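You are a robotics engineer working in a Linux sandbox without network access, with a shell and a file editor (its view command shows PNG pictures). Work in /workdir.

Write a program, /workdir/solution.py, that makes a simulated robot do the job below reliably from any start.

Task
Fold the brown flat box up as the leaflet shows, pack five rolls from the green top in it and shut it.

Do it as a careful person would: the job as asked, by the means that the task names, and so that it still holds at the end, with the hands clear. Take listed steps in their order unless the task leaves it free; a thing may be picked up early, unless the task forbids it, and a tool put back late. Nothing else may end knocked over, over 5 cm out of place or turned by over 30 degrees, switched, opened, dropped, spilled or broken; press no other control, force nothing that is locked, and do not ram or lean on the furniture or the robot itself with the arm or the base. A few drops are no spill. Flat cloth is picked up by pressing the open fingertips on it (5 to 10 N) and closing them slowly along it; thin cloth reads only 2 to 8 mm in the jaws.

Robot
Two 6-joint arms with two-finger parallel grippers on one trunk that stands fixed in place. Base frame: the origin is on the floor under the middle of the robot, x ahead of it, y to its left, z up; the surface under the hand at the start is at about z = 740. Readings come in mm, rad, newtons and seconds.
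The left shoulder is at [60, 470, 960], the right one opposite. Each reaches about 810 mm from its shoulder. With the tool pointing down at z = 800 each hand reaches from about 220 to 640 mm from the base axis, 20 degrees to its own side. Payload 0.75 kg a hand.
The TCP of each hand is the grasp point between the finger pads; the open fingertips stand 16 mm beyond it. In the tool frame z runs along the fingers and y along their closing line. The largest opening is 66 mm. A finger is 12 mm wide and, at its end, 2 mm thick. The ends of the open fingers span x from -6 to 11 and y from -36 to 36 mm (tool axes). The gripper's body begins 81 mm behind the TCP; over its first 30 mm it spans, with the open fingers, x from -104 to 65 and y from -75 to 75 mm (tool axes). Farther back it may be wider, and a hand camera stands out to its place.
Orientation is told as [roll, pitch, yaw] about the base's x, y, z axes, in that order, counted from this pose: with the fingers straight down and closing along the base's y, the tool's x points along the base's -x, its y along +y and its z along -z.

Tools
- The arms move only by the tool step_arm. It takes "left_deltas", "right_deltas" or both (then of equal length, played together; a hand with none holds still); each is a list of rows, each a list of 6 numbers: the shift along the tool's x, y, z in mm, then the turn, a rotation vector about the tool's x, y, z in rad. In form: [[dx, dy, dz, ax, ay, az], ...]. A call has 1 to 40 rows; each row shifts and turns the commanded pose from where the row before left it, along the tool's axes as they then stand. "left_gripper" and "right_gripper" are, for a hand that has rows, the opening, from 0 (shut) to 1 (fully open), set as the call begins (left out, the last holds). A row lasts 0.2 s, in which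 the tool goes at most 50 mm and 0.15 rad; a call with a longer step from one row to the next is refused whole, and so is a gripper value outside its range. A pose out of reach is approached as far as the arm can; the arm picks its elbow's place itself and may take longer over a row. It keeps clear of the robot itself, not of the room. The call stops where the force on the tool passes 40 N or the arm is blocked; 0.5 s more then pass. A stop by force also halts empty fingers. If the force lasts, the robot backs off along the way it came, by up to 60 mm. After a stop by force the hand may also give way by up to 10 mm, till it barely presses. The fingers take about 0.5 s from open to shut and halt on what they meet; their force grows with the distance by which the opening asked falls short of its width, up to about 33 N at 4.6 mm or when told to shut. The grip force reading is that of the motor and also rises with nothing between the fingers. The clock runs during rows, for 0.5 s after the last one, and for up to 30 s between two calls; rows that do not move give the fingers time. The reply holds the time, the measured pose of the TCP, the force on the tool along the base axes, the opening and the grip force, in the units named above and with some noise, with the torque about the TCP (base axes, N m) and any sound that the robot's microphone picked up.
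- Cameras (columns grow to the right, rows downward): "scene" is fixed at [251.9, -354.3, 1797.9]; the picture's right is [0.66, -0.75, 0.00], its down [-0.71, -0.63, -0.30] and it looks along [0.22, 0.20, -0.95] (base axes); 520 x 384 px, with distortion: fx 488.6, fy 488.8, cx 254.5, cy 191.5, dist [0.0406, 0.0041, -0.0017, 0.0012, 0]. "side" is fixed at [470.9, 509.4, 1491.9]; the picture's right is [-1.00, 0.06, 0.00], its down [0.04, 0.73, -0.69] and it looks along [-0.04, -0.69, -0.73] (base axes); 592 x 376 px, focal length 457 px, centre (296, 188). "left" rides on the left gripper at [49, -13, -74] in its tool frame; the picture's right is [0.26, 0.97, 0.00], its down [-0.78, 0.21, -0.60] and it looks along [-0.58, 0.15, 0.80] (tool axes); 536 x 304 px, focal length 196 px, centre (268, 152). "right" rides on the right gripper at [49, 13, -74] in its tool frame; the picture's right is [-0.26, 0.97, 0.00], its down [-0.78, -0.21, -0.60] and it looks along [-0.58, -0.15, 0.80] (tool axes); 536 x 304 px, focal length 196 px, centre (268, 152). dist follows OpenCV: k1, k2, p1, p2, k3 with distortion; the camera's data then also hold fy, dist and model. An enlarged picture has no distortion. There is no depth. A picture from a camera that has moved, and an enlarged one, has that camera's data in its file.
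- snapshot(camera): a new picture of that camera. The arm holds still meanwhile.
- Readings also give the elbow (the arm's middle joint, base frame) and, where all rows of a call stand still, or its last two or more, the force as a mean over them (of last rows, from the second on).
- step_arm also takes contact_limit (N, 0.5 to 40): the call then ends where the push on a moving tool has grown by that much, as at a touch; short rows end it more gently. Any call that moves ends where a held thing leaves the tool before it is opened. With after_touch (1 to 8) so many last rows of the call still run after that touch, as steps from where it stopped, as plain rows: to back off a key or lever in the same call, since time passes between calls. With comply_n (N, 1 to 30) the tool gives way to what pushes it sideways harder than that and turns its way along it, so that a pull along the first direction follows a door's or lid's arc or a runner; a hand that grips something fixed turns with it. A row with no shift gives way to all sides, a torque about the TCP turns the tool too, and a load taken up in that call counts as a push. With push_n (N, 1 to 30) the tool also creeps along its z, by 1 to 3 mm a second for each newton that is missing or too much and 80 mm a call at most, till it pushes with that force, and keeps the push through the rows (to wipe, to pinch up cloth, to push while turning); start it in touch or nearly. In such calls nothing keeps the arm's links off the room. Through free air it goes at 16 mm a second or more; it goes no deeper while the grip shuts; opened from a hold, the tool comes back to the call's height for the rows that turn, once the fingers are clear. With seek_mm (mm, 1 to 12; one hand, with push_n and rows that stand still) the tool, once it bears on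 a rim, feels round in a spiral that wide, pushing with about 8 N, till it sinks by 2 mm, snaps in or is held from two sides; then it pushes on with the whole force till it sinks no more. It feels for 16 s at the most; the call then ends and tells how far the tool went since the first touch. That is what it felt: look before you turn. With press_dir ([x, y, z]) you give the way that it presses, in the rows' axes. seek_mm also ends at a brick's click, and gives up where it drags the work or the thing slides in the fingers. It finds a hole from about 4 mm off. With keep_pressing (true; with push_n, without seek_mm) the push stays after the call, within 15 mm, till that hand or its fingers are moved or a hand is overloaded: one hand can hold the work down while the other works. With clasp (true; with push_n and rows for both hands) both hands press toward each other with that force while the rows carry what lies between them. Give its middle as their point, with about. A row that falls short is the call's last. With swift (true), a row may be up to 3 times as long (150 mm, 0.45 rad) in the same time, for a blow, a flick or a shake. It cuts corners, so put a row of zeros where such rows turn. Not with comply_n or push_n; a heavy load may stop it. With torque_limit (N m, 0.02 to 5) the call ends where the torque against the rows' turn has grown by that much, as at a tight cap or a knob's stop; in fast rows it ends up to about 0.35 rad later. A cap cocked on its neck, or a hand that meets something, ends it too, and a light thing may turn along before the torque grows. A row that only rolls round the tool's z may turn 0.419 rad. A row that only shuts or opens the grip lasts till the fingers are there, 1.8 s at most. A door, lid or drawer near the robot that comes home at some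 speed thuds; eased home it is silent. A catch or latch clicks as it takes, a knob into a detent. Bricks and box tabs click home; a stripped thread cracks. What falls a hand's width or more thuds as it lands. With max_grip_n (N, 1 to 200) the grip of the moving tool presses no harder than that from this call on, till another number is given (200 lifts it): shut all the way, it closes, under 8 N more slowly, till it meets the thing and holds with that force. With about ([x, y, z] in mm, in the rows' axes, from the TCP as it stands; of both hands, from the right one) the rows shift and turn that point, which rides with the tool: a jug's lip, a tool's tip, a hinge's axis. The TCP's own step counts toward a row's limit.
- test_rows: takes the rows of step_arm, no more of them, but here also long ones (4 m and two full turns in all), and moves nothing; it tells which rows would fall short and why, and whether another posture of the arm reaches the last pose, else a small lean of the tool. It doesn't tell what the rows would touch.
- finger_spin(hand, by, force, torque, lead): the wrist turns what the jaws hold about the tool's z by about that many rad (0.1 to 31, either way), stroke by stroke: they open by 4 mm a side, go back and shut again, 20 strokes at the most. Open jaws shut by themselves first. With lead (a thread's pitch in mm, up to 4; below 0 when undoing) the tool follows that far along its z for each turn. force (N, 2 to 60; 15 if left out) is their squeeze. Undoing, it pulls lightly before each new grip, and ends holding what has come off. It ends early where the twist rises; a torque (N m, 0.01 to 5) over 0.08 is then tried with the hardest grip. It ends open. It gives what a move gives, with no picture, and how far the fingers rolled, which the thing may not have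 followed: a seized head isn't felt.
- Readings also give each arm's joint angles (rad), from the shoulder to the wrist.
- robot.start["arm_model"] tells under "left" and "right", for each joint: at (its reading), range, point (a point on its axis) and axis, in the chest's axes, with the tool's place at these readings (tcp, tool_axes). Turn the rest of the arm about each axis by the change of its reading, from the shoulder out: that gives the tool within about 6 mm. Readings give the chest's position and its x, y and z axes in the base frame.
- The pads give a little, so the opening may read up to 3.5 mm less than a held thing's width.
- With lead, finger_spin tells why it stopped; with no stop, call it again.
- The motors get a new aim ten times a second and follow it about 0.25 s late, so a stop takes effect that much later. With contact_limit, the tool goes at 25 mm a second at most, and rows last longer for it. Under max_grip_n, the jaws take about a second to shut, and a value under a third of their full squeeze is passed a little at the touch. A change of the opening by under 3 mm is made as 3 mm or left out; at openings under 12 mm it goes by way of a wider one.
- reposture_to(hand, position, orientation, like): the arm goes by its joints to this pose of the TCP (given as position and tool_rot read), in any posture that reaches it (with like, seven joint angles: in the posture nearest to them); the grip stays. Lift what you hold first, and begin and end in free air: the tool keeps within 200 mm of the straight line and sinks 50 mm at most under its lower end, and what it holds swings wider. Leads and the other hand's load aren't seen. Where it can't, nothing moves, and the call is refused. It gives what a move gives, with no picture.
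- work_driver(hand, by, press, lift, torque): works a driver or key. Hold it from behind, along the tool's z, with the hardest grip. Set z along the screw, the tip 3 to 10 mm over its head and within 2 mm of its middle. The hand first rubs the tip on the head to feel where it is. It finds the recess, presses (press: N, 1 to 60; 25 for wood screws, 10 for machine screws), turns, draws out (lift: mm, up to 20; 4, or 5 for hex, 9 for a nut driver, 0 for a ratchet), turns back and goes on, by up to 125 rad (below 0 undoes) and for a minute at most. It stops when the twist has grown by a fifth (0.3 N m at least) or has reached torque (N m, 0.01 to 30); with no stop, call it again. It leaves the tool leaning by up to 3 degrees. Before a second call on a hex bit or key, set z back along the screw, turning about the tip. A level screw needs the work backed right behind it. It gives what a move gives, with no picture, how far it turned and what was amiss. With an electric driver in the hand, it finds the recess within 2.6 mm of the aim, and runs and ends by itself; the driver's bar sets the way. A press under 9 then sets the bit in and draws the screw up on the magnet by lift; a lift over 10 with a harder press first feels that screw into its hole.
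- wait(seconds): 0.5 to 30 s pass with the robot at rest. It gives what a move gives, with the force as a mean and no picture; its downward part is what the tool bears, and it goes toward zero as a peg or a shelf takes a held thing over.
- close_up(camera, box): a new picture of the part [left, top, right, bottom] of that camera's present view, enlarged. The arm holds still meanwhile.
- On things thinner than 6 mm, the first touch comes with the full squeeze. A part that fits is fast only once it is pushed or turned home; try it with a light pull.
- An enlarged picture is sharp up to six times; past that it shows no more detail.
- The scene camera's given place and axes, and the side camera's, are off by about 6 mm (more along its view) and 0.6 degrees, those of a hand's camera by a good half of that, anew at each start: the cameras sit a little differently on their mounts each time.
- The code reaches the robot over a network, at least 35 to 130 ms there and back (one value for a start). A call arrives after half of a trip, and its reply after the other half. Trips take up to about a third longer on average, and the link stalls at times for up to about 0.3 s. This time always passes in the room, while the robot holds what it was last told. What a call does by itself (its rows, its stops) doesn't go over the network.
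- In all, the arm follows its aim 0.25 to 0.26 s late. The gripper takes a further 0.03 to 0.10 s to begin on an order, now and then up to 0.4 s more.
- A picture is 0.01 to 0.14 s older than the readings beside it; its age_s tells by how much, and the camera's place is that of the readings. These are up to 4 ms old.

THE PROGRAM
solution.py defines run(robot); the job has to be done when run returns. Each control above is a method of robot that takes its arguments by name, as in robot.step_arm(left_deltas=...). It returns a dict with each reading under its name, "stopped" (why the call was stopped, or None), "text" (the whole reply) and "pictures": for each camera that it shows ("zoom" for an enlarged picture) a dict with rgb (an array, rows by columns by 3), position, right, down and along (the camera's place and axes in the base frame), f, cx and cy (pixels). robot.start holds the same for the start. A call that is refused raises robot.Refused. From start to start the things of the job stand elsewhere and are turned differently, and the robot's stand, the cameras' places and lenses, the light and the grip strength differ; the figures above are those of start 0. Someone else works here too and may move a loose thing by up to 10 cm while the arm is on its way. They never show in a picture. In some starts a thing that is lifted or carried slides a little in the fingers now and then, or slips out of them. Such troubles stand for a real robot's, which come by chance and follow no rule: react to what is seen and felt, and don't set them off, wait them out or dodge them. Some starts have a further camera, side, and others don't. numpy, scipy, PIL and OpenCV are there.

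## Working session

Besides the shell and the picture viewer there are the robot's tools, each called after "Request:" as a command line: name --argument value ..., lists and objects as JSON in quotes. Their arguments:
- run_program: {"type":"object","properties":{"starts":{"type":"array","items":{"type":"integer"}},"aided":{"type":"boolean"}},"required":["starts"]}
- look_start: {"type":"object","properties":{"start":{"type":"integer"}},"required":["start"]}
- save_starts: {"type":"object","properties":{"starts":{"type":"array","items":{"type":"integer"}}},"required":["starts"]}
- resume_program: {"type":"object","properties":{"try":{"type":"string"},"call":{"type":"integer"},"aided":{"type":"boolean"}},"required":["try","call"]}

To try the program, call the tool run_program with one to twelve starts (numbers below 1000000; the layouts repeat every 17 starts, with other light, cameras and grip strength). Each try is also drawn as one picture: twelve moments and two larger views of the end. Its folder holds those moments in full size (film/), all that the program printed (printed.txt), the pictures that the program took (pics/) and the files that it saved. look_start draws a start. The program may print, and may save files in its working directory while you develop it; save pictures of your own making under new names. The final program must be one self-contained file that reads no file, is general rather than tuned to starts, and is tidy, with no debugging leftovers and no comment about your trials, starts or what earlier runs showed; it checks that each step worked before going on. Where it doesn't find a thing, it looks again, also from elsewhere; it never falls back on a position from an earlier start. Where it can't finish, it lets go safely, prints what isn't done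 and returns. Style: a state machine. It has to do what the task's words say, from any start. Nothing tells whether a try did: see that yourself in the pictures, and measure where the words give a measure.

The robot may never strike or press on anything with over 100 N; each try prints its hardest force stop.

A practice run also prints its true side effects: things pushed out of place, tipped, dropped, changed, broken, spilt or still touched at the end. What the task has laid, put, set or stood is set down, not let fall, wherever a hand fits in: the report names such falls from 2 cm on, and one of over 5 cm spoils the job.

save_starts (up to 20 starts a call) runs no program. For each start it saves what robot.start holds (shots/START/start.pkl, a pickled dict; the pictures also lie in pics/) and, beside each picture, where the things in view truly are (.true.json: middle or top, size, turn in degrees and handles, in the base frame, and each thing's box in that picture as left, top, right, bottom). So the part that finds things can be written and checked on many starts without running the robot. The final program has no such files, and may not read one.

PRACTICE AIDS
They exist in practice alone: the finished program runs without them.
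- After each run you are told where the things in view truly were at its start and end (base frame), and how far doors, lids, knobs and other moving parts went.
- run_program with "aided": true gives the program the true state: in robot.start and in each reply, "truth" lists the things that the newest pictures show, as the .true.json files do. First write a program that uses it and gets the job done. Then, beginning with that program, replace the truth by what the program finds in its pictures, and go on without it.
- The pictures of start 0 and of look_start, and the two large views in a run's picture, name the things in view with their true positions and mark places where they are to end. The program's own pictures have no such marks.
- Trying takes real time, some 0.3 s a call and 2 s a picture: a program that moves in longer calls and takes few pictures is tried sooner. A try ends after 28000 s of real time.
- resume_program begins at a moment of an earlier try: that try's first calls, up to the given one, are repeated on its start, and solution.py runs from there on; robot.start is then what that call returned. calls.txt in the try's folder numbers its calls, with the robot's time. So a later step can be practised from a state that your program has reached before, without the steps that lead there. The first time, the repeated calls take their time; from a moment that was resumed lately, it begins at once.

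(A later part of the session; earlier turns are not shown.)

```bash
cd /workdir; cat src/5_moves.py src/4_rig.py
```

```text
# ----------------------------------------------------------------------------------------------------------- moves

PRESSED = -0.5
MOST_ROLL = 47
PAD_SLOPE = 5.0
BACK_SLOPE = 24.7
FLAP_ALONG = {"near side": 0, "far side": -45, "near wing": -227, "far wing": -245, "tuck": 0, "rim": 0}


def up(mm):
    return shift(0, 0, mm)


def span(length, pin, fold, roll):
    """With the inner fingertip `pin` before the crease: the opening at which the outer finger meets the flap, and
    how far up its pad the flap's edge is."""
    over = length * sin(fold - roll) - pin * sin(roll) - HALF * cos(roll)
    if fold - roll > 90 - PAD_SLOPE:
        return (pin * sin(fold) + HALF + HALF * cos(fold)) / sin(fold - roll), over
    reach = (length * cos(fold) + pin) * cos(roll) + (length * sin(fold) - HALF) * sin(roll)
    return reach + HALF * sin(fold - roll) - sin(PAD_SLOPE) * over, over


def rest_after(fold):
    """Where a crease springs back to from a fold."""
    return max(0.59 * (fold - 15), 0.0)


class FlapPass:
    """One pass of one hand over a flap: the inner finger pins the card, the outer one rolls the flap up and over."""

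    def __init__(self, across, name):
        self.across, self.hand, self.name = across, across.hand, name
        self.length = FLAP_LENGTH[name]
        self.start = max(self.hand.world.fold(name), 0.0)
        extent = span(self.length, 0, self.start, 0)[0]
        self.pin = min(61 - extent, 12 if self.start < 8 else 0.8 * self.length)
        self.width = min(extent + self.pin + 5, OPEN)
        self.roll = np.interp(self.start, (6, 10, 30), (-2.4, -1.5, 1))

    def over(self, height=None):
        if height is None:
            height = max(self.length * sin(self.start) + 14, 30)
        return self.across.inner(vec(-self.pin, 0, height), self.roll, self.width)

    def lean(self):
        """The lean along the crease that keeps the wrist from lying straight as the hand rolls."""
        def bend(lean):
            poses = (self.across.inner(vec(-20, 0, 30), roll, 2, lean) for roll in range(25, 53, 7))
            return min(0.4, *(0 if (q := joints_for(self.hand.name, pose)) is None else q[4] for pose in poses))
        return max((0, 10, -10), key=lambda lean: bend(lean) - abs(lean) * 1e-3)

    def land(self):
        hand = self.hand
        at = -self.across.side * self.width * np.interp(self.start, (6, 10, 30), (0.25, 0.45, 0.5))
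        hand.move([self.over()], settle=1)
        hand.move([self.over(5)], step=15, settle=2, tolerance=0.8)
        hand.send(hand.plan([self.over(0)], 4, 0.1)
                  + hand.plan([self.over(PRESSED)], 0.3, 0.1, 14, at))
        if hand.force > 28:
            hand.push([self.over(PRESSED)], press=max(38 - hand.force, 4), at=at)

    def fold(self, last):
        """Folds the flap toward `last` as far as this hold allows; gives how far that is."""
        hand, across, length, start = self.hand, self.across, self.length, self.start
        side, lean = across.side, self.lean()
        outward = unit((across.frame[:3, 3] - SHOULDER[hand.name])[:2]) @ across.frame[:2, 0]
        press = hand.press + np.interp(outward, (-0.7, 0, 0.7), (-2, 1, 5))
        tip, pin, pull, first = self.pin, self.pin, 0.0, []
        if start < 38:
            hand.set_width(self.width - 14, rows=1, grip=8)
            tip, pin, pull = -across.inner_tip()[0], hand.width + 0.5 - span(length, 0, start, 0)[0], 3.0
            first = hand.plan([across.inner(vec(-tip - pull, 0, PRESSED), self.roll, hand.width)], 2, 0.025,
                              press, -side * hand.width / 4)
        over = span(length, pin, start, 0)[1]
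        most = next((roll for roll in range(MOST_ROLL, 20, -3)
                     if spare_reach(hand.name, across.inner(vec(-tip - 6, 0, 0), roll, 15, lean)) > 12), 20)
        rolls = np.linspace(0, most, 48)
        folds = [a + min(math.degrees(math.asin(min((over + pin * sin(a) + HALF * cos(a)) / length, 1))), 80)
                 for a in rolls]
        end = last if folds[-1] - most > 43 else min(folds[-1], last)
        pad = most + PAD_SLOPE
        while span(length, pin, end, most)[0] < 3 or (
                end > 140 and (length * cos(end) + pin) * cos(pad) + (length * sin(end) - HALF) * sin(pad) < 0):
            end -= 1

        def at(fold):
            roll = np.interp(fold, folds, rolls)
            width = span(length, pin, fold, roll)[0]
            point = vec(-tip - pull * (1 + min((fold - start) / 40, 1)), 0, PRESSED)
            return across.inner(point, roll, width, lean * np.clip((roll - 12) / 20, 0, 1)), width

        stops = np.linspace(start, end, math.ceil((end - start) / 22) + 1)
        for a, b in zip(stops, stops[1:]):
            width, press = at(b)[1], max(press - max(hand.force - 30, 0) - 1.5 * (a > 60), 6)
            path = hand.plan([at(fold)[0] for fold in np.linspace(a, b, 4)[1:]], 4, 0.035 if a < 25 else 0.06,
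                             press, -side * width / 2)
            try:
                hand.send(first + path, max(width - (6 if b < 100 else 1.5), 0), 9 if b < 70 else 13)
            except Setback:
                end = (a + b) / 2
                break
            first = []
        tip, pull = -across.inner_tip()[0], 0.0
        hand.push([at(end)[0]], press=4, at=-side * hand.width / 2)
        back = max(rest_after(end), start) - 6
        for fold in np.linspace(end, back, math.ceil((end - back) / 24) + 1)[1:]:
            pose, width = at(fold)
            hand.push([pose], width + 1, FULL_GRIP, step=8, twist=0.1, press=3, at=-side * width / 2)
        hand.send(hand.plan([up(3) @ pose], 2, 0.1) + hand.plan([up(length + 14) @ pose], 25, 0.1))
        return end


FINGERTIP = np.array([(x, y, 0) for x in (-4.65, 4.65) for y in (0, 3.1)])


def ear_pose(hand, name, fold, width=20.0, gap=0.0):
    """One fingertip low on the outer face of an ear that stands at this fold, leaning away from the other hand."""
    s, e = (1 if "far" in name else -1), (1 if "front" in name else -1)
    box, ear = hand.world.box(), panel_frames({PANELS[name][0]: 77, name: fold})[name]
    point, normal = apply(ear, vec(118.5 * s, 126 * e, -HALF)), -ear[:3, 2]
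    lean = turn_deg(EY, s * np.interp(fold, (20, 70, 140), (5, 0, -16)))
    pose = within_reach(hand.name, box @ about(point, lean) @ pointing(point, -90 * e, 24, 180), 19)
    if pose is None:
        raise Setback(f"the {name} is out of reach")
    clear = (-(FINGERTIP * (1, -s * e, 1)) @ (inverse(box) @ pose)[:3, :3].T @ normal).max()
    aside = box[:3, :3] @ (normal * clear + s * gap * EX)
    return frame(pos=aside) @ pose @ shift(0, s * e * width / 2, 0)


def ear_view(name):
    """Where a hand looks at an ear from, in the box's frame."""
    s, e = (1 if "far" in name else -1), (1 if "front" in name else -1)
    return pointing(vec(50 * s - 20, 125 * e, 100), -75 * e, 10)


def lip_point(front, lip, r, off=0.0):
    """A point on the outer face of the rim and inner wall, r from the rim's crease (the front crease's frame)."""
    return (WALL * xz(front) + RIM * xz(front + min(0.75 * lip, 90)) + (r - RIM) * xz(front + lip)
            + (HALF + off) * xz(front + lip - 90))


def front_folds(front, lip):
    rim = min(0.75 * lip, 82)
    return {"front": front, "rim": rim, "inner": lip - rim}


def side_pose(box, name, r, fold, out=0.0, lift=0.0):
    """The right hand astride a side wall, r from its crease, leaning to the back."""
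    s = 1 if "far" in name else -1
    tip = vec(s * (106.5 + r * cos(fold) + out), -25, r * sin(fold) + lift)
    return box @ about(tip, turn_deg(EY, s * (90 - fold))) @ pointing(tip, 90, 25, 180)


def paddle(across, back, lid, at=134.0, width=OPEN):
    """The back of the inner finger under the lid, `at` from its crease."""
    roll = -45
    end = WALL * xz(back) + LID * xz(back + lid) + HALF * xz(back + lid - 90)
    tip = end - (LID - at) * xz(max(back + lid, 90 + BACK_SLOPE + roll))
    return across.inner(tip + 3.1 * xz(roll) * np.clip((160 - back - lid) / 50, 0, 1), roll, width)


def poke(across, y, z, roll=-50):
    """Shut fingertips that come from before the front wall, at a point of the box's middle plane."""
    return across.inner(vec(y - 81.6, 0, z - HALF) + 3.1 * xz(roll), roll, 0)


def tuck_face(rise, fold, r, off=0.0):
    """y and z of a point on the tuck flap's outer face, with the lid risen by an angle from shut."""
    way = rise - fold
    return (vec(-81.6 + LID * cos(rise), 54.2 + LID * sin(rise)) + r * vec(cos(way), sin(way))
            + (HALF + off) * vec(-sin(way), cos(way)))


def roll_hold(hand, point, tilt, others, floor=TABLE_Z, fits=None):
    """The pose in which a hand, so much tilted, has a roll with its fingers clear of the other rolls, or None."""
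    if np.linalg.norm(point - SHOULDER[hand][:2]) > 600 + HAND * sin(tilt):
        return None
    outward = bearing(point - SHOULDER[hand][:2])
    for toward in outward + np.array(sorted(range(-85, 91, 5), key=abs)):
        pose = pointing(vec(*point, floor + 13), toward, tilt) @ shift(0, 0, 6)
        fingers = apply(pose, [(TIP[0], side * 39, 8) for side in (1, -1)])[:, :2]
        if (all(np.linalg.norm(fingers - other, axis=1).min() > ROLL_RADIUS + 15 for other in others)
                and (fits is None or fits(pose)) and all(is_handy(hand, up(z) @ pose) for z in (0, 65))):
            return pose
    return None


def clear_of_walls(box, pose):
    """Whether the open fingers stay off the walls of the box as the tool comes straight down to a pose."""
    fingers = apply(inverse(box) @ pose, [finger_section(side, 62, back) for side in (1, -1) for back in (0, 25, 48)])
    return (np.abs(fingers[..., 0]) < 106).all() and (np.abs(fingers[..., 1] + 2.5) < 75).all()
# ------------------------------------------------------------------------------------------------------------ arms

LEVER = vec(450, 450, 350, 200, 200, 40)
STIFFNESS = vec(43, 265, 227, 10.4, 37, 10.4) * 1e3
FULL_GRIP = 200


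def pose_read(reading, hand):
    rot = Rotation.from_euler("xyz", reading[hand + "_tool_rot"]).as_matrix() @ DOWN
    return frame(rot, reading[hand + "_position"])


def row_of(a, b):
    d = inverse(a) @ b
    return [float(x) for x in (*d[:3, 3], *rotvec_of(d[:3, :3]))]


class Hand:
    """One arm with its gripper and camera. It is led by its joints, ahead of them by what their friction takes."""

    def __init__(self, name, robot, world):
        self.name, self.robot, self.world = name, robot, world
        self.read(robot.start)
        self.learned = {1: np.zeros(6), -1: np.zeros(6)}
        self.taken_at, self.clicks, self.other = None, 0, None
        self.start_here()
        picture = robot.start["pictures"][name]
        self.given_mount, self.fitted_mount = inverse(self.reading) @ View(name, picture).given, None
        self.view(picture)

    def read(self, reading):
        self.reading = pose_read(reading, self.name)
        listed = np.delete(reading[self.name + "_joint angles"], 2)
        q = joints_for(self.name, self.reading, listed)
        self.q = listed if q is None or abs(listed[4]) < 0.1 else q
        self.width = reading[self.name + "_width"]
        self.force = np.linalg.norm(reading[self.name + "_ft_force"])

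    def start_here(self):
        self.sent, self.aim = self.reading, self.q.copy()
        self.way, self.lag, self.run_up, self.press = np.zeros(6), np.zeros(6), np.zeros(6), 0.0

    def drop_plans(self):
        """Forgets what was planned and not played."""
        commanded = joints_for(self.name, self.sent, self.q)
        self.aim, self.press = self.q.copy(), 0.0
        self.lag = np.zeros(6) if commanded is None else np.clip(self.q - commanded, -0.03, 0.03)

    @property
    def pose(self):
        return self.world.tool(self.name, self.q)

    @property
    def goal(self):
        return self.world.tool(self.name, self.aim)

    def joints(self, pose):
        offset = self.world.x[JOINT_OFFSET[self.name]]
        q = joints_for(self.name, pose, self.aim + offset)
        if q is None:
            raise Setback(f"a pose is out of the {self.name} hand's reach")
        return q - offset

    def wrist_turn(self, pose):
        """How far the last joint is turned at a pose; large where it is out of reach."""
        q = joints_for(self.name, pose)
        return 9.0 if q is None else abs(q[5])

    def friction_lag(self, q, way):
        behind = apply(arm_frames(self.name, q)[-1], vec(0, 0, -90))
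        reach = np.linalg.norm((behind - SHOULDER[self.name])[:2])
        forward = vec(-4, -17, -6, -3, -7, -4) * 1e-3 + self.learned[1]
        backward = vec(3, max(12 + 0.1 * (reach - 280), 12), 10, 4, 3, 3) * 1e-3 + self.learned[-1]
        return np.where(way > 0, forward, backward)

    def plan(self, poses, step=30.0, twist=0.11, press=0.0, at=0.0):
        """Commands that carry the tool through true poses, at last pressing down with a point of its closing line."""
        commands, self.run_up = [], np.zeros(6)
        poses = spaced([self.goal] + list(poses), step, twist)
        for pose, push in zip(poses, np.linspace(self.press, press, len(poses) + 1)[1:]):
            q = self.joints(pose)
            dq = q - self.aim
            way = np.where(np.abs(dq) < 1e-6, self.way, np.sign(dq))
            self.run_up = np.where(way == self.way, self.run_up, 0) + np.abs(dq)
            self.lag += np.clip(self.friction_lag(q, way) - self.lag, -8 * np.abs(dq), 8 * np.abs(dq))
            self.aim, self.way = q, way
            wrench = np.concatenate([-push * EZ, np.cross(pose[:3, :3] @ (TIP + at * EY), -push * EZ)])
            lead = jacobian(self.name, q).T @ wrench / STIFFNESS
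            lead[1] *= np.interp(self.lag[1], (-0.01, 0.02), (1.0, 1.35))
            commands.append(arm_frames(self.name, q - self.lag + lead)[-1])
        self.press = press
        return commands

    def correction(self):
        """The next command that takes up what is left of the joints' misses."""
        miss = self.aim - self.q
        for j in np.flatnonzero(np.abs(miss) * LEVER > 0.5):
            way = np.sign(miss[j])
            ahead = self.q[j] - (self.aim[j] - self.lag[j])
            usual = self.friction_lag(self.aim, np.full(6, way))[j]
            if way != self.way[j] or way * (ahead - usual) > 0.004:
                self.lag[j] = usual + way * 0.002
            else:
                self.lag[j] -= 0.8 * miss[j]
            self.way[j] = way
        return arm_frames(self.name, self.aim - self.lag)[-1]

    def send(self, commands, width=None, grip=None):
        """Plays commands, with an opening in mm and a limit on the grip in N."""
        orders = {} if grip is None else {"max_grip_n": grip}
        if width is not None:
            orders[self.name + "_gripper"] = float(np.clip(width / OPEN, 0, 1))
        while commands:
            commands = spaced([self.sent] + commands, 48, 0.14)
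            part, commands = commands[:40], commands[40:]
            orders[self.name + "_deltas"] = [row_of(a, b) for a, b in zip([self.sent] + part, part)]
            reply = self.robot.step_arm(**orders)
            self.read(reply)
            self.sent = part[-1]
            self.clicks += str(reply.get("heard", "")).count("click")
            trouble = reply["stopped"] or next((key for key in reply if "out of reach" in key), None)
            if trouble:
                row, kept = re.search(r"row (\d+)", trouble), self.other.sent
                self.other.read(reply)
                self.other.sent = self.other.reading
                self.reset_commands(reply)
                if not ("left the tool" in trouble and row) or self.taken_at is not None:
                    self.other.start_here()
                    self.start_here()
                    raise Setback(trouble)
                commands = part[int(row.group(1)) - 1:] + commands
                if self.other.press or self.other.width < 20:
                    self.other.send([kept])

    def reset_commands(self, reply):
        """After a stop the commanded pose is not known; this makes it that of the readings."""
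        position, angles, joints = (list(reply[f"{self.name}_{key}"]) for key in ("position", "tool_rot", "joint angles"))
        self.sent = self.reading
        with contextlib.suppress(self.robot.Refused):
            self.robot.reposture_to(hand=self.name, position=position, orientation=angles, like=joints)

    def push(self, poses, width=None, grip=None, settle=0, tolerance=1.0, **way):
        """Goes through poses, in touch with something or not, and corrects the last up to `settle` times."""
        self.send(self.plan(poses, **way), width, grip)
        self.settle(settle, tolerance)

    def move(self, poses, width=None, grip=None, settle=0, tolerance=1.0, **way):
        """Goes through poses in free air, and learns from the miss how the joints lag."""
        self.send(self.plan(poses, **way), width, grip)
        for j in np.flatnonzero(self.run_up > 0.02):
            self.learned[int(self.way[j])][j] += 0.4 * np.clip(self.q[j] - self.aim[j], -0.015, 0.015)
        self.settle(settle, tolerance)

    def settle(self, times, tolerance):
        for _ in range(times):
            mm, degrees = apart(self.goal @ shift(*TIP), self.pose @ shift(*TIP))
            if mm < tolerance and degrees < tolerance / 2:
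                return
            self.send([self.correction()])

    def set_width(self, width, rows=2, grip=None):
        self.send([self.sent] * rows, width, grip)

    def travel(self, goal, width=None, above=110.0, then=(), **way):
        """Goes up, across and down to a pose, turning the wrist the way that keeps it off its stops."""
        a, b = self.pose, goal.copy()
        a[2, 3], b[2, 3] = max(a[2, 3], TABLE_Z + above), max(b[2, 3], TABLE_Z + above)
        a, b = (pose if (near := within_reach(self.name, pose, 6)) is None else near for pose in (a, b))
        qa = self.joints(a) + self.world.x[JOINT_OFFSET[self.name]]
        qb = joints_for(self.name, b)
        if qb is None:
            raise Setback(f"a pose is out of the {self.name} hand's reach")
        if abs(qb[3]) > 2:
            qb = joints_for(self.name, b, np.zeros(6))
        path = [frame(arm_frames(self.name, qa + k * (qb - qa))[-1][:3, :3], a[:3, 3] + k * (b - a)[:3, 3])
                for k in np.linspace(0, 1, 7)]
        path = [pose if (near := within_reach(self.name, pose, 5)) is None else near for pose in path]
        grip = FULL_GRIP if self.taken_at is None else None
        self.move(path + [goal, *then], width, grip, step=45, twist=0.13, **way)

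    def view(self, picture):
        view = View(self.name, picture)
        if self.fitted_mount is None and self.width > OPEN - 4:
            self.fitted_mount = fit_mount(view, self.given_mount, self.width)
        q = joints_for(self.name, view.given @ inverse(self.given_mount), self.q)
        view.joints = self.q.copy() if q is None or abs(self.q[4]) < 0.1 else q
        view.mount = self.given_mount if self.fitted_mount is None else self.fitted_mount
        view.pose = self.world.camera(view)
        return view

    def look(self):
        view = self.view(self.robot.snapshot(camera=self.name)["pictures"][self.name])
        view.hide(view.pose @ inverse(view.mount), self.width)
        view.hide(self.other.pose, self.other.width)
        return view


def jaws(base, side, point, roll, width, lean=0.0):
    """Jaws that close along a frame's x, with the inner fingertip at a point and the outer one rolled up."""
    rot = turn_deg(-EY, roll) @ turn_deg(EX, lean) @ np.column_stack([side * EY, side * EX, -EZ])
    return base @ frame(rot, point - rot @ (TIP - side * width / 2 * EY))


class Across:
    """Poses of a hand whose jaws close across one of the box's creases, in that crease's frame."""

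    def __init__(self, hand, name, along=0.0, lean=0.0):
        self.hand, self.local, self.lean = hand, crease_frame(name, along), lean
        turns = {}
        for self.side in (1, -1):
            upright = within_reach(hand.name, self.inner(vec(0, 0, 20), 0, OPEN, 0))
            turns[self.side] = 9.0 if upright is None else hand.wrist_turn(upright)
        self.side = min(turns, key=turns.get)

    @property
    def frame(self):
        return self.hand.world.box() @ self.local

    def inner(self, point, roll, width, lean=None):
        return jaws(self.frame, self.side, point, roll, width, self.lean if lean is None else lean)

    def middle(self, point, roll, width, lean=None):
        return self.inner(point - width / 2 * xz(roll), roll, width, lean)

    def outer(self, point, roll, width=OPEN, lean=None):
        return self.inner(point - width * xz(roll), roll, width, lean)

    def inner_tip(self):
        return apply(inverse(self.frame) @ self.hand.pose, TIP - self.side * self.hand.width / 2 * EY)
```

```bash
cd /workdir; cat src/dev.py src/3_world.py; cat r.sh seg.sh lock.sh shut.sh l.sh passes.py
```

```text
# ================= DEV HOOKS =================
import sys,pickle,base64,zlib,time,traceback,copy
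np.set_printoptions(linewidth=200,suppress=True,precision=1)
SHORT={'right side':'near side','left side':'far side','right front ear':'near front ear','left front ear':'far front ear','right back ear':'near back ear','left back ear':'far back ear','front wall':'front','wall top':'rim','inner wall':'inner','back wall':'back','lid':'lid','lid flap':'tuck','right lid wing':'near wing','left lid wing':'far wing'}
def truth(reply):
    out={}
    for t in reply.get('truth',None) or []:
        n=t['name']
        if n=='brown flat box': out['box']=(*t['centre'],(t['yaw']+360)%360-180,t['tilt'])
        elif 'now' in t and n.startswith('brown'): out[SHORT.get(n[15:],n[15:])]=t['now']
        elif n=='roll': out.setdefault('rolls',[]).append((*t['centre'],t.get('tilt',0)))
    return out
def brief(n): return ''.join(w[0] for w in n.split()).upper() if ' ' in n else n
LOGF=open('log.txt','w'); LOOKF=open('looks.pkl','wb'); MARKS={}; G={}
def log(*a): print(*a,file=LOGF); LOGF.flush()
def where():
    f=sys._getframe(2); names=[]
    while f and len(names)<2:
        n=f.f_code.co_name
        if n not in ('send','push','move','settle','set_width','travel','g','dev_send','look','observe','look_from','dev_see','wrapped','<lambda>','scene_view'): names.append(f'{n}:{f.f_lineno}')
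        f=f.f_back
    return names[0]
def tline(tr):
    b=tr.get('box')
    return ' '.join(f'{brief(k)}={v:.0f}' for k,v in sorted(tr.items()) if k not in('box','rolls') and abs(v)>0.6)+(f' box {b[0]:.0f} {b[1]:.0f} {b[3]:.0f}'+(f' UP {b[2]:.0f} {b[4]}' if b[2]>742 or b[4]>1 else '') if b else '')
class Counted:
    def __init__(self,robot,n=0): self._r=robot; self.n=n; self.start=robot.start; self.Refused=robot.Refused; self.last=robot.start; self.picture=None
    def __getattr__(self,k):
        f=getattr(self._r,k)
        def g(**kw):
            self.n+=1
            r=self.last=f(**kw)
            if 'left_ft_force' in r:
                if r['stopped']: log('   stop;',r['stopped'],'forces before',G.get('F'),'after',r['left_ft_force'],r['right_ft_force'])
                G['F']=r['left_ft_force'],r['right_ft_force']
            if k in('snapshot','close_up'): self.picture=list(r['pictures'].values())[0]
            if k=='step_arm':
                name='left' if 'left_deltas' in kw else 'right'; job=G['job']; hand=getattr(job,name)
                q=joints_for(name,pose_read(r,name),hand.aim); q=hand.q if q is None else q
                B=inverse(job.world.box()); T=B@job.world.tool(name,q); w=r[name+'_width']
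                tip=apply(T,TIP); miss=tip-apply(B@hand.goal,TIP); F=B[:3,:3]@np.array(r[name+'_ft_force'])
                f0=lambda v:','.join(f'{x:.0f}' for x in v)
                extra=' '.join(f'[{kk[:60]}: {str(v)[:75]}]' for kk,v in r.items() if (kk not in self.start and kk!='truth' and 'joints allow' not in kk and 'mean force' not in kk and 'stops so far' not in kk and 'stopped in' not in kk) or (kk=='stopped' and v))
                log(f"{self.n} {r['t']:.0f}s {where()} {name[0].upper()}{len(kw[name+'_deltas'])} tip {f0(tip)} miss {f0(miss)} w{w:.0f} g{r[name+'_grasp_force']:.0f} F{f0(F)} |",tline(truth(r)),extra)
            return r
        return g
_see=World.see
def dev_see(self,view,options=(),reach=12):
    R=G['robot']; tr=truth(R.last); before=dict(x=self.x.copy(),cov=self.cov.copy()); t0=time.time()
    ok=_see(self,view,options,reach); f=self.folds(); b=tr.get('box')
    p={k:(cv2.imencode('.png',np.ascontiguousarray(v[:,:,::-1]))[1] if k=='rgb' else v) for k,v in R.picture.items()}
    pickle.dump(dict(n=R.n,where=where(),name=view.name,picture=p,hidden=np.packbits(view.hidden),joints=view.joints,mount=getattr(view,'mount',None),options=list(options),reach=reach,truth=tr,ok=ok,after=self.x.copy(),**before),LOOKF); LOOKF.flush()
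    errs=' '.join(f'{brief(k)}={f[k]:.0f}/{tr[k]:.0f}' for k in HINGES if k in tr and (abs(f[k]-tr[k])>3 or (options and k in options[0]))) if tr else ' '.join(f'{brief(k)}={v:.0f}' for k,v in f.items() if abs(v)>0.6)
    log(f"{R.n} SEE {view.name} {where()} {'ok' if ok else 'FAIL'} clash {outline_clash(view,self.box_in(view),panel_frames(f)):.2f} {time.time()-t0:.1f}s box",
        f'{self.x[0]:.0f} {self.x[1]:.0f} {math.degrees(self.x[2]):.1f}', 'err',vec(self.x[0]-b[0],self.x[1]-b[1],math.degrees(self.x[2])-b[3]) if b else '',errs)
    if OPTS.get('truth')=='1' and tr:
        bad={k:tr[k] for k in HINGES if k in tr and abs(f[k]-tr[k])>5}
        if bad or not ok:
            self.x,self.cov=before['x'],before['cov']
            self.expect({k:tr[k] for k in HINGES if k in tr and (abs(tr[k]-self.fold(k))>2 or k in bad)},1.0)
            if b and not ok and view.name!='scene':
                for i,(v,s) in enumerate(((b[0],3),(b[1],3),(math.radians(b[3]),0.02))): self.reset(i,v,s)
            ok2=_see(self,view,(),reach); log('    truth used',list(bad),ok2); ok=ok2 or bool(b)
    return ok
World.see=dev_see
def snapshot_job(job):
    d={k:v for k,v in job.__dict__.items() if k not in('robot','world','left','right','scene','pinning')}
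    hands={h.name:{k:v for k,v in h.__dict__.items() if k not in('robot','world','other')} for h in (job.left,job.right)}
    scene={k:v for k,v in job.scene.__dict__.items() if not(isinstance(v,np.ndarray) and v.size>100)}
    return copy.deepcopy(dict(job=d,hands=hands,world=job.world.__dict__,scene=scene,pinning=job.pinning.name if job.pinning else None))
def restore_job(m,robot):
    job=Job.__new__(Job); job.__dict__.update(m['job']); job.robot=robot; job.world=World(); job.world.__dict__.update(m['world'])
    for n,d in m['hands'].items():
        h=Hand.__new__(Hand); h.__dict__.update(d); h.robot,h.world=robot,job.world; h.__dict__.setdefault("taken_at",None); setattr(job,n,h)
    job.left.other,job.right.other=job.right,job.left
    job.scene=View.__new__(View); job.scene.__dict__.update(m['scene']); job.pinning=getattr(job,m['pinning']) if m['pinning'] else None
    return job
def fingerprint(r):
    if 'right_position' in r: return np.array([*r['left_position'],*r['right_position'],r['t']])
    p=list(r['pictures'].values())[0]; return np.array([*p['position'],p['f'],p['cx'],p['cy'],p['rgb'].mean()])
def mismatch(m,r):
    if 'right_position' in r: return sum(np.abs(m['hands'][h]['reading'][:3,3]-r[h+'_position']).sum() for h in SHOULDER)
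    return np.abs(m['print']-fingerprint(r)).sum()
def mark(label,state=None):
    key=f"{label}.{G['robot'].n}"; MARKS[key]=dict(snapshot_job(G['job']),call=G['robot'].n,state=state or label,print=fingerprint(G['robot'].last))
    pickle.dump(MARKS,open('marks.pkl','wb')); log('=== MARK',key,f"real {time.time()-G['t0']:.0f}")
class Enough(Exception): pass
def wrap_state(name):
    f=getattr(Job,name)
    def wrapped(self):
        mark(name)
        if name==OPTS.get('stop'): raise Enough()
        try: return f(self)
        except (Setback,G['robot'].Refused) as e:
            log('!!! SETBACK',name,e,' <- '.join(f'{x.name}:{x.lineno}' for x in traceback.extract_tb(e.__traceback__)[:0:-1]))
            G['setbacks']=G.get('setbacks',0)+1
            if G['setbacks']>int(OPTS.get('setbacks',99)): raise Enough()
            raise
    setattr(Job,name,wrapped)
def shot(name,centre=(0,0,30),half=190):
    job=G['job']; job.scene_view(apply(job.world.box(),[np.array(centre)+half*vec(np.cos(a),np.sin(a),0) for a in np.arange(0,6.28,0.5)]))
    cv2.imwrite(name+'.png',G['robot'].picture['rgb'][:,:,::-1]); log('SHOT',name,tline(truth(G['robot'].last)),np.round(truth(G['robot'].last).get('rolls',[])).tolist())
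real_run=run
def run(robot):
    G['t0']=time.time()
    for n in STEPS: wrap_state(n)
    if STATE and robot.start.get("t",1)>0:
        m=min(pickle.loads(zlib.decompress(base64.b64decode(STATE))),key=lambda m:mismatch(m,robot.start)); R=G['robot']=Counted(robot,m['call']); job=restore_job(m,R); state=OPTS.get('state',m['state'])
    else:
        R=G['robot']=Counted(robot); job=Job(R); state='survey'
    G['job']=job; log('start keys',list(robot.start)[:5])
    try:
        if 'experiment' in globals(): experiment(job)
        else: real_run(R,job,state)
    except Enough: pass
    except Exception: log(traceback.format_exc()[-700:]); print(traceback.format_exc()[-300:])
    shot('end'); log('END real',round(time.time()-G['t0']),'offsets',*(np.degrees(job.world.x[s]) for s in JOINT_OFFSET.values()))
    print('calls',R.n,'setbacks',G.get('setbacks',0)); print(' '*2600)
# ----------------------------------------------------------------------------------------------------------- world

PLACE = slice(0, 3)
FOLDS = slice(3, 17)
FIXED_CAMERA = {"scene": slice(17, 23), "side": slice(23, 29)}
JOINT_OFFSET = {"left": slice(29, 35), "right": slice(35, 41)}
PLAY = {"left": slice(41, 47), "right": slice(47, 53)}
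MOUNT_TURN = {"left": slice(53, 56), "right": slice(56, 59)}
PLAY_SIGMA = vec(0.6, 0.6, 0.6, 0.002, 0.002, 0.002)


def fold_index(name):
    return FOLDS.start + HINGES.index(name)


class World:
    """Kalman estimate of the box's place and folds, of the arms' joint offsets and of the cameras' mounts."""

    def __init__(self):
        self.x, sigma = np.zeros(59), np.zeros(59)
        sigma[PLACE], sigma[FOLDS] = (30, 30, 0.1), 0.05
        for part in FIXED_CAMERA.values():
            sigma[part] = (6, 6, 10, 0.01, 0.01, 0.01)
        for hand in SHOULDER:
            sigma[JOINT_OFFSET[hand]] = (0.015, 0.015, 0.02, 0.04, 0.04, 0.04)
            sigma[PLAY[hand]], sigma[MOUNT_TURN[hand]] = PLAY_SIGMA, 0.005
        self.cov = np.diag(sigma ** 2)

    def box(self, x=None):
        return on_table(*(self.x if x is None else x)[PLACE])

    def folds(self, x=None):
        return dict(zip(HINGES, (self.x if x is None else x)[FOLDS]))

    def fold(self, name):
        return self.x[fold_index(name)]

    def reset(self, index, value, sigma):
        self.x[index] = value
        self.cov[index, :] = self.cov[:, index] = 0
        self.cov[index, index] = sigma ** 2

    def expect(self, folds, sigma):
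        for name, angle in folds.items():
            self.reset(fold_index(name), angle, sigma)

    def loosen(self, mm, degrees):
        self.cov[PLACE, PLACE] += np.diag(vec(mm, mm, math.radians(degrees)) ** 2)

    def moved_to(self, box):
        self.x[PLACE] = *box[:2, 3], math.radians(bearing(box[:, 0]))
        self.loosen(8, 3)

    def tool(self, hand, q, x=None):
        return arm_frames(hand, q + (self.x if x is None else x)[JOINT_OFFSET[hand]])[-1]

    def camera(self, view, x=None):
        x = self.x if x is None else x
        if view.name in FIXED_CAMERA:
            return view.given @ nudge(x[FIXED_CAMERA[view.name]])
        return (self.tool(view.name, view.joints, x) @ nudge(x[PLAY[view.name]])
                @ about(TIP, turn(x[MOUNT_TURN[view.name]])) @ view.mount)

    def box_in(self, view, x=None):
        return inverse(self.camera(view, x)) @ self.box(x)

    def fit(self, view, x, reaches, panels):
        """The estimate and its covariance after fitting these panels' outline from x on; None without enough of it."""
        parts = [PLACE, FOLDS] + [table[view.name] for table in (FIXED_CAMERA, JOINT_OFFSET, PLAY, MOUNT_TURN)
                                  if view.name in table]
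        steps, prior = np.diag(np.sqrt(np.diag(self.cov)) * 1e-3), np.linalg.inv(self.cov)
        for reach in reaches:
            placed, frames = self.box_in(view, x), panel_frames(self.folds(x))
            outline = Outline(view, placed, frames, reach, panels)
            if outline.count < 12:
                return None
            misfit, jac = outline.misfit(placed, frames), np.zeros((outline.count, len(x)))
            for part in parts:
                for i in np.flatnonzero(steps.diagonal()[part] > (1e-4 if part is FOLDS else 0)) + part.start:
                    y = x + steps[i]
                    moved = (placed, panel_frames(self.folds(y))) if part is FOLDS else (self.box_in(view, y), frames)
                    jac[:, i] = (outline.misfit(*moved) - misfit) / steps[i, i]
            x, info = robust_step(misfit, jac, x, self.x, prior, max(reach / 4, 0.4), 0.5)
        cov = np.linalg.inv(info)
        return x, (cov + cov.T) / 2

    def see(self, view, options=(), reach=12):
        """Takes in a picture of the box, choosing among the options for unsure folds; tells whether the model fits it."""
        if view.name in PLAY:
            for i, sigma in enumerate(PLAY_SIGMA):
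                self.reset(PLAY[view.name].start + i, 0.0, sigma)
        steady = [name for name in PANELS if not options or name not in carried_by(options[0])]
        x = (self.fit(view, self.x, [r for r in (40, 24, 12, 6) if r <= reach], steady) or [self.x])[0]
        trials = []
        for option in likely_folds(view, self.box_in(view, x), self.folds(x), options) if options else [{}]:
            trial, guess = copy.deepcopy(self), x.copy()
            trial.expect(option, 6.0)
            guess[FOLDS] = np.where([name in option for name in HINGES], trial.x[FOLDS], x[FOLDS])
            fitted = trial.fit(view, guess, (8, 4, 2, 1.5), PANELS)
            if fitted:
                seen = view, self.box_in(view, fitted[0]), panel_frames(self.folds(fitted[0]))
                shown, lacking = edge_support(*seen)
                if outline_clash(*seen) < 0.25 and lacking < 0.4 * shown:
                    surprise = np.minimum(((fitted[0] - self.x)[FOLDS] / 15) ** 2, 10).sum()
                    trials.append((likeness(*seen) - surprise, fitted))
        if not trials:
            return False
        _, fitted = max(trials, key=lambda trial: trial[0])
        self.x, self.cov = fitted
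        for name in options[0] if options else ():
            if self.cov[fold_index(name), fold_index(name)] > 9:
                self.expect({name: self.fold(name)}, 3.0)
        view.pose = self.camera(view)
        return True
#!/bin/bash
# r.sh [pattern] [cols] [tail]: all starts of the newest run
n=$(ls /workdir/runs | sort | tail -1 | cut -d_ -f1)
for d in /workdir/runs/${RUN:-$n}_*; do echo "#### $(basename $d)"; grep -E "${1:-MARK|SETBACK|END|Error|SHOT}" $d/log.txt | cut -c1-${2:-200} | tail -${3:-1000}; done
#!/bin/bash
# seg.sh RUN START from-call to-call [drop-keys-regex]
awk -v a=$3 -v b=$4 '{n=$1+0} n>=a&&n<=b || (/^!!!|^===/ && last>=a && last<=b) {print} n>0{last=n}' /workdir/runs/$(printf %03d $((10#$1)))_start$2/log.txt | sed -E "s/ (${5:-FBE|NBE})=[-0-9/]+//g; s/^([0-9]+) [0-9]+s /\1 /; s/\[stopped: stopped in row [0-9]+ \([a-z]+ hand\): the (held thing|force)[^]]*\]/[\1]/; s/:[0-9]{4} / /" | cut -c1-${6:-165}
#!/bin/bash
./r.sh "roll_lip_over|click_tabs|push_lip_down|SETBACK|hold_front|END" 260 | sed -E 's/ (FBE|NBE|NFE|FFE|NS|FS)=(8[7-9]|9[0-2])//g' | sed -n '/####/p;/SEE right/,$p' | cut -c1-170
#!/bin/bash
for d in /workdir/runs/${RUN:-$(ls /workdir/runs | sort | tail -1 | cut -d_ -f1)}_start${1:-*}; do echo "## $d"; sed -n '/MARK shut/,$p' $d/log.txt | sed -E 's/ (FBE|NBE|NFE|FFE|NS|FS|front|inner|rim)=[0-9/]+//g; s/ g[0-9]+ / /; s/^([0-9]+) [0-9]+s /\1 /' | cut -c1-150; done
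#!/bin/bash
# l.sh START [grep-pattern] [cols]
d=$(ls -d /workdir/runs/*_start$1 | sort | tail -1); echo $d; grep -E "${2:-.}" $d/log.txt | cut -c1-${3:-190}
import sys,re
# passes.py RUN_DIR STATE KEY : per pass: max fold, look result, box
d,state,keys=sys.argv[1],sys.argv[2],sys.argv[3:]
on=False; mx={}; out=[]
for l in open(f'/workdir/runs/{d}/log.txt'):
    if 'MARK' in l: on=f'MARK {state}.' in l; continue
    if not on: continue
    for k in keys:
        m=re.search(rf'\| .*\b{k}=(-?\d+)',l)
        if m: mx[k]=max(mx.get(k,-99),int(m.group(1))); mx['last'+k]=int(m.group(1))
    if 'stop;' in l: out.append('stop')
    if 'SEE' in l and ('fold_flap' in l or 'fold_ear' in l):
        if len([k for k in keys if k in mx]) and any(mx.get(k,0)>mx.get('last'+k,0)+8 for k in keys) or 'FAIL' in l:
            out.append(l.split()[0]+('FAIL' if 'FAIL' in l else '')+' max '+' '.join(f'{k}{mx[k]}' for k in keys if mx.get(k,0)>mx.get('last'+k,0)+8)+' -> '+' '.join(re.findall(rf'\b(?:{"|".join(keys)})=\S+',l)))
        mx={}
print(d,state,'; '.join(out))
```

```bash
cd /workdir; for s in 3 9 12 11 13 16 5 7; do python3 passes.py 082_start$s lip rim inner; grep -A0 "MARK back_ears" -B1 runs/082_start$s/log.txt | head -1 | cut -c1-200; done; ./seg.sh 082 16 265 304 "FBE|NBE|NS|FS"
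```

```text
082_start3 lip stop; 266 max rim34 inner15 -> rim=12/11; stop; 287 max rim37 inner23 -> rim=21/15 inner=-0/7
287 SEE right fold_flap:1386 ok clash 0.02 0.4s box 398 -266 2.2 err [-4.6 -1.5  0.2] rim=21/15 inner=-0/7
082_start9 lip stop; 281 max rim34 inner15 -> rim=13/12; stop; 299 max rim45 inner14 -> rim=20/21
299 SEE right fold_flap:1386 ok clash 0.01 0.4s box 439 -285 7.9 err [ 1.7 -2.5 -0.1] rim=20/21
082_start12 lip 315 max rim37 inner15 -> rim=15/14; 334 max rim45 inner15 -> rim=18/18
334 SEE right fold_flap:1386 ok clash 0.05 0.5s box 424 -276 2.3 err [ 2.8 -0.1  0.3] rim=18/18
082_start11 lip 292 max rim27 inner23 -> rim=12/8 inner=-0/5; stop; 312 max rim28 inner38 -> rim=23/11 inner=1/15
312 SEE right fold_flap:1386 ok clash 0.01 0.4s box 434 -280 4.9 err [-3.8 -4.7 -1.1] rim=23/11 inner=1/15
082_start13 lip 280 max rim28 inner22 -> rim=14/9 inner=-1/5; stop; 300 max rim32 inner33 -> rim=22/12 inner=0/12
300 SEE right fold_flap:1386 ok clash 0.01 0.4s box 436 -281 5.1 err [-6.1 -1.8  0.1] rim=22/12 inner=0/12
082_start16 lip 284 max rim20 inner30 -> rim=12/4 inner=0/9; stop; 304 max rim18 inner48 -> rim=22/5 inner=1/22
304 SEE right fold_flap:1386 ok clash 0.02 0.3s box 412 -287 7.2 err [4.2 1.2 0.2] rim=22/5 inner=1/22
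082_start5 lip stop; stop; 285 max rim33 inner16 -> rim=12/11; stop; 305 max rim43 inner17 -> rim=22/16 inner=-1/2
305 SEE right fold_flap:1386 ok clash 0.06 0.4s box 386 -270 1.8 err [-10.6  -3.9  -1.2] rim=22/16 inner=-1/2 NS=91/80
082_start7 lip 282 max rim31 inner20 -> rim=13/10 inner=0/4; stop; 302 max rim38 inner26 -> rim=22/16 inner=1/8
302 SEE right fold_flap:1386 ok clash 0.01 0.3s box 403 -275 3.0 err [-5.  -6.3 -0. ] rim=22/16 inner=1/8
265 SEE right fold_flap ok clash 0.02 0.3s box 399 -259 1.1 err [4.6 2.  1.1]
=== MARK lip.265 real 183
266 fold_flap R20 tip -80,121,112 miss -0,-1,1 w66 g0 F-7,-8,1 | box 394 -261 0 
267 SEE right fold_flap ok clash 0.02 0.3s box 397 -261 0.8 err [2.8 0.2 0.8] rim=1/-0
268 fold_flap R6 tip -0,163,30 miss -0,-1,0 w66 g0 F1,2,4 | box 394 -261 0 
269 SEE right fold_flap ok clash 0.03 0.1s box 397 -260 0.9 err [3.5 1.  0.9] 
270 land R1 tip -1,163,30 miss -1,-1,0 w66 g0 F-11,-12,3 | box 394 -261 0 
271 land R1 tip -0,164,30 miss -0,-0,-0 w66 g0 F3,4,4 | box 394 -261 0 
272 land R2 tip 0,164,5 miss 0,0,0 w66 g0 F4,4,4 | box 394 -261 0 
273 land R4 tip -0,164,1 miss -0,0,2 w66 g1 F-3,-6,27 | rim=1 box 394 -261 0 
274 land R1 tip -0,164,1 miss -0,0,2 w66 g2 F-7,-9,23 | rim=1 box 394 -261 0 
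275 fold R1 tip 0,163,2 miss 0,-1,2 w60 g8 F2,-1,25 | rim=1 box 394 -260 0 
276 fold R12 tip -1,160,11 miss -1,2,2 w60 g5 F9,13,12 | inner=10 rim=11 box 395 -261 1 
277 fold R9 tip -1,152,17 miss -1,-1,1 w56 g6 F8,14,13 | inner=15 rim=20 box 400 -267 3 
278 fold R6 tip -2,145,23 miss -2,-2,0 w53 g2 F6,11,23 | inner=30 rim=20 box 402 -271 4 
279 fold R1 tip -1,144,22 miss -1,-2,0 w52 g0 F4,2,6 | inner=9 rim=4 box 402 -271 4 
280 fold R4 tip 2,152,19 miss 2,-0,3 w61 g0 F-8,-5,3 | inner=9 rim=4 box 402 -272 4 
281 fold R3 tip 3,155,10 miss 3,-1,3 w61 g0 F-9,-11,10 | inner=9 rim=4 box 402 -273 4 
282 fold R5 tip -1,155,77 miss -1,-0,-2 w61 g0 F-3,-2,-7 | inner=9 rim=4 box 402 -273 4 
283 fold_flap R8 tip -81,121,109 miss -1,-1,-2 w66 g0 F7,8,-4 | inner=9 rim=4 box 402 -273 4 
284 SEE right fold_flap ok clash 0.07 0.3s box 406 -271 4.1 err [4.  1.6 0.1] rim=12/4 inner=0/9
285 fold_flap R6 tip 1,162,31 miss 1,-0,-0 w66 g0 F1,1,4 | inner=9 rim=4 box 402 -273 4 
286 SEE right fold_flap ok clash 0.03 0.1s box 406 -271 4.2 err [4.2 2.  0.2] rim=12/4 inner=0/9
287 land R1 tip 1,161,30 miss 1,-1,-1 w66 g0 F-11,-10,2 | inner=9 rim=4 box 402 -273 4 
288 land R1 tip -1,161,29 miss -1,-1,-2 w66 g0 F12,10,-5 | inner=9 rim=4 box 402 -273 4 
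289 land R2 tip -2,161,3 miss -2,-1,-3 w66 g0 F-4,-3,4 | inner=9 rim=4 box 402 -273 4 
290 land R1 tip -0,163,3 miss -0,0,-3 w66 g0 F-2,-1,-4 | inner=9 rim=4 box 402 -273 4 
291 land R1 tip -0,162,4 miss -0,-0,-2 w66 g0 F-1,0,-6 | inner=9 rim=4 box 402 -273 4 
292 land R4 tip 2,162,2 miss 2,0,2 w66 g0 F-3,-7,24 | inner=9 rim=4 box 402 -272 4 
293 fold R1 tip 3,161,3 miss 3,-1,2 w60 g8 F-2,-6,26 | inner=9 rim=5 box 402 -270 3 
294 fold R12 tip 2,158,11 miss 2,2,2 w58 g6 F11,13,15 | inner=21 rim=13 box 404 -272 4 
295 fold R6 tip -1,148,17 miss -1,-3,1 w55 g7 F9,13,15 | inner=30 rim=18 box 410 -280 7 
296 fold R6 tip -2,141,22 miss -2,-4,-0 w51 g1 F-3,-0,2 | inner=48 rim=16 box 410 -283 8 [held thing]
298 fold R1 tip -2,141,22 miss -2,-4,-0 w51 g0 F6,11,28 | inner=46 rim=16 box 410 -284 8 
299 fold R1 tip -0,137,22 miss -0,-4,1 w52 g3 F3,2,5 | inner=47 rim=17 box 409 -288 7 
300 fold R4 tip 2,146,18 miss 2,-2,3 w60 g0 F-8,-4,2 | front=-1 inner=22 rim=5 box 408 -288 7 
301 fold R4 tip 4,150,8 miss 4,-2,3 w60 g0 F-9,-9,8 | front=-1 inner=22 rim=5 box 408 -288 7 
302 fold R5 tip -1,151,74 miss -1,-1,-3 w60 g0 F-3,-3,-6 | front=-1 inner=22 rim=5 box 408 -288 7 
303 fold_flap R8 tip -79,121,108 miss 1,-2,-3 w66 g0 F9,10,-4 | front=-1 inner=22 rim=5 box 408 -288 7 
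304 SEE right fold_flap ok clash 0.02 0.3s box 412 -287 7.2 err [4.2 1.2 0.2] rim=22/5 inner=1/22
=== MARK back_ears.304 real 217
```

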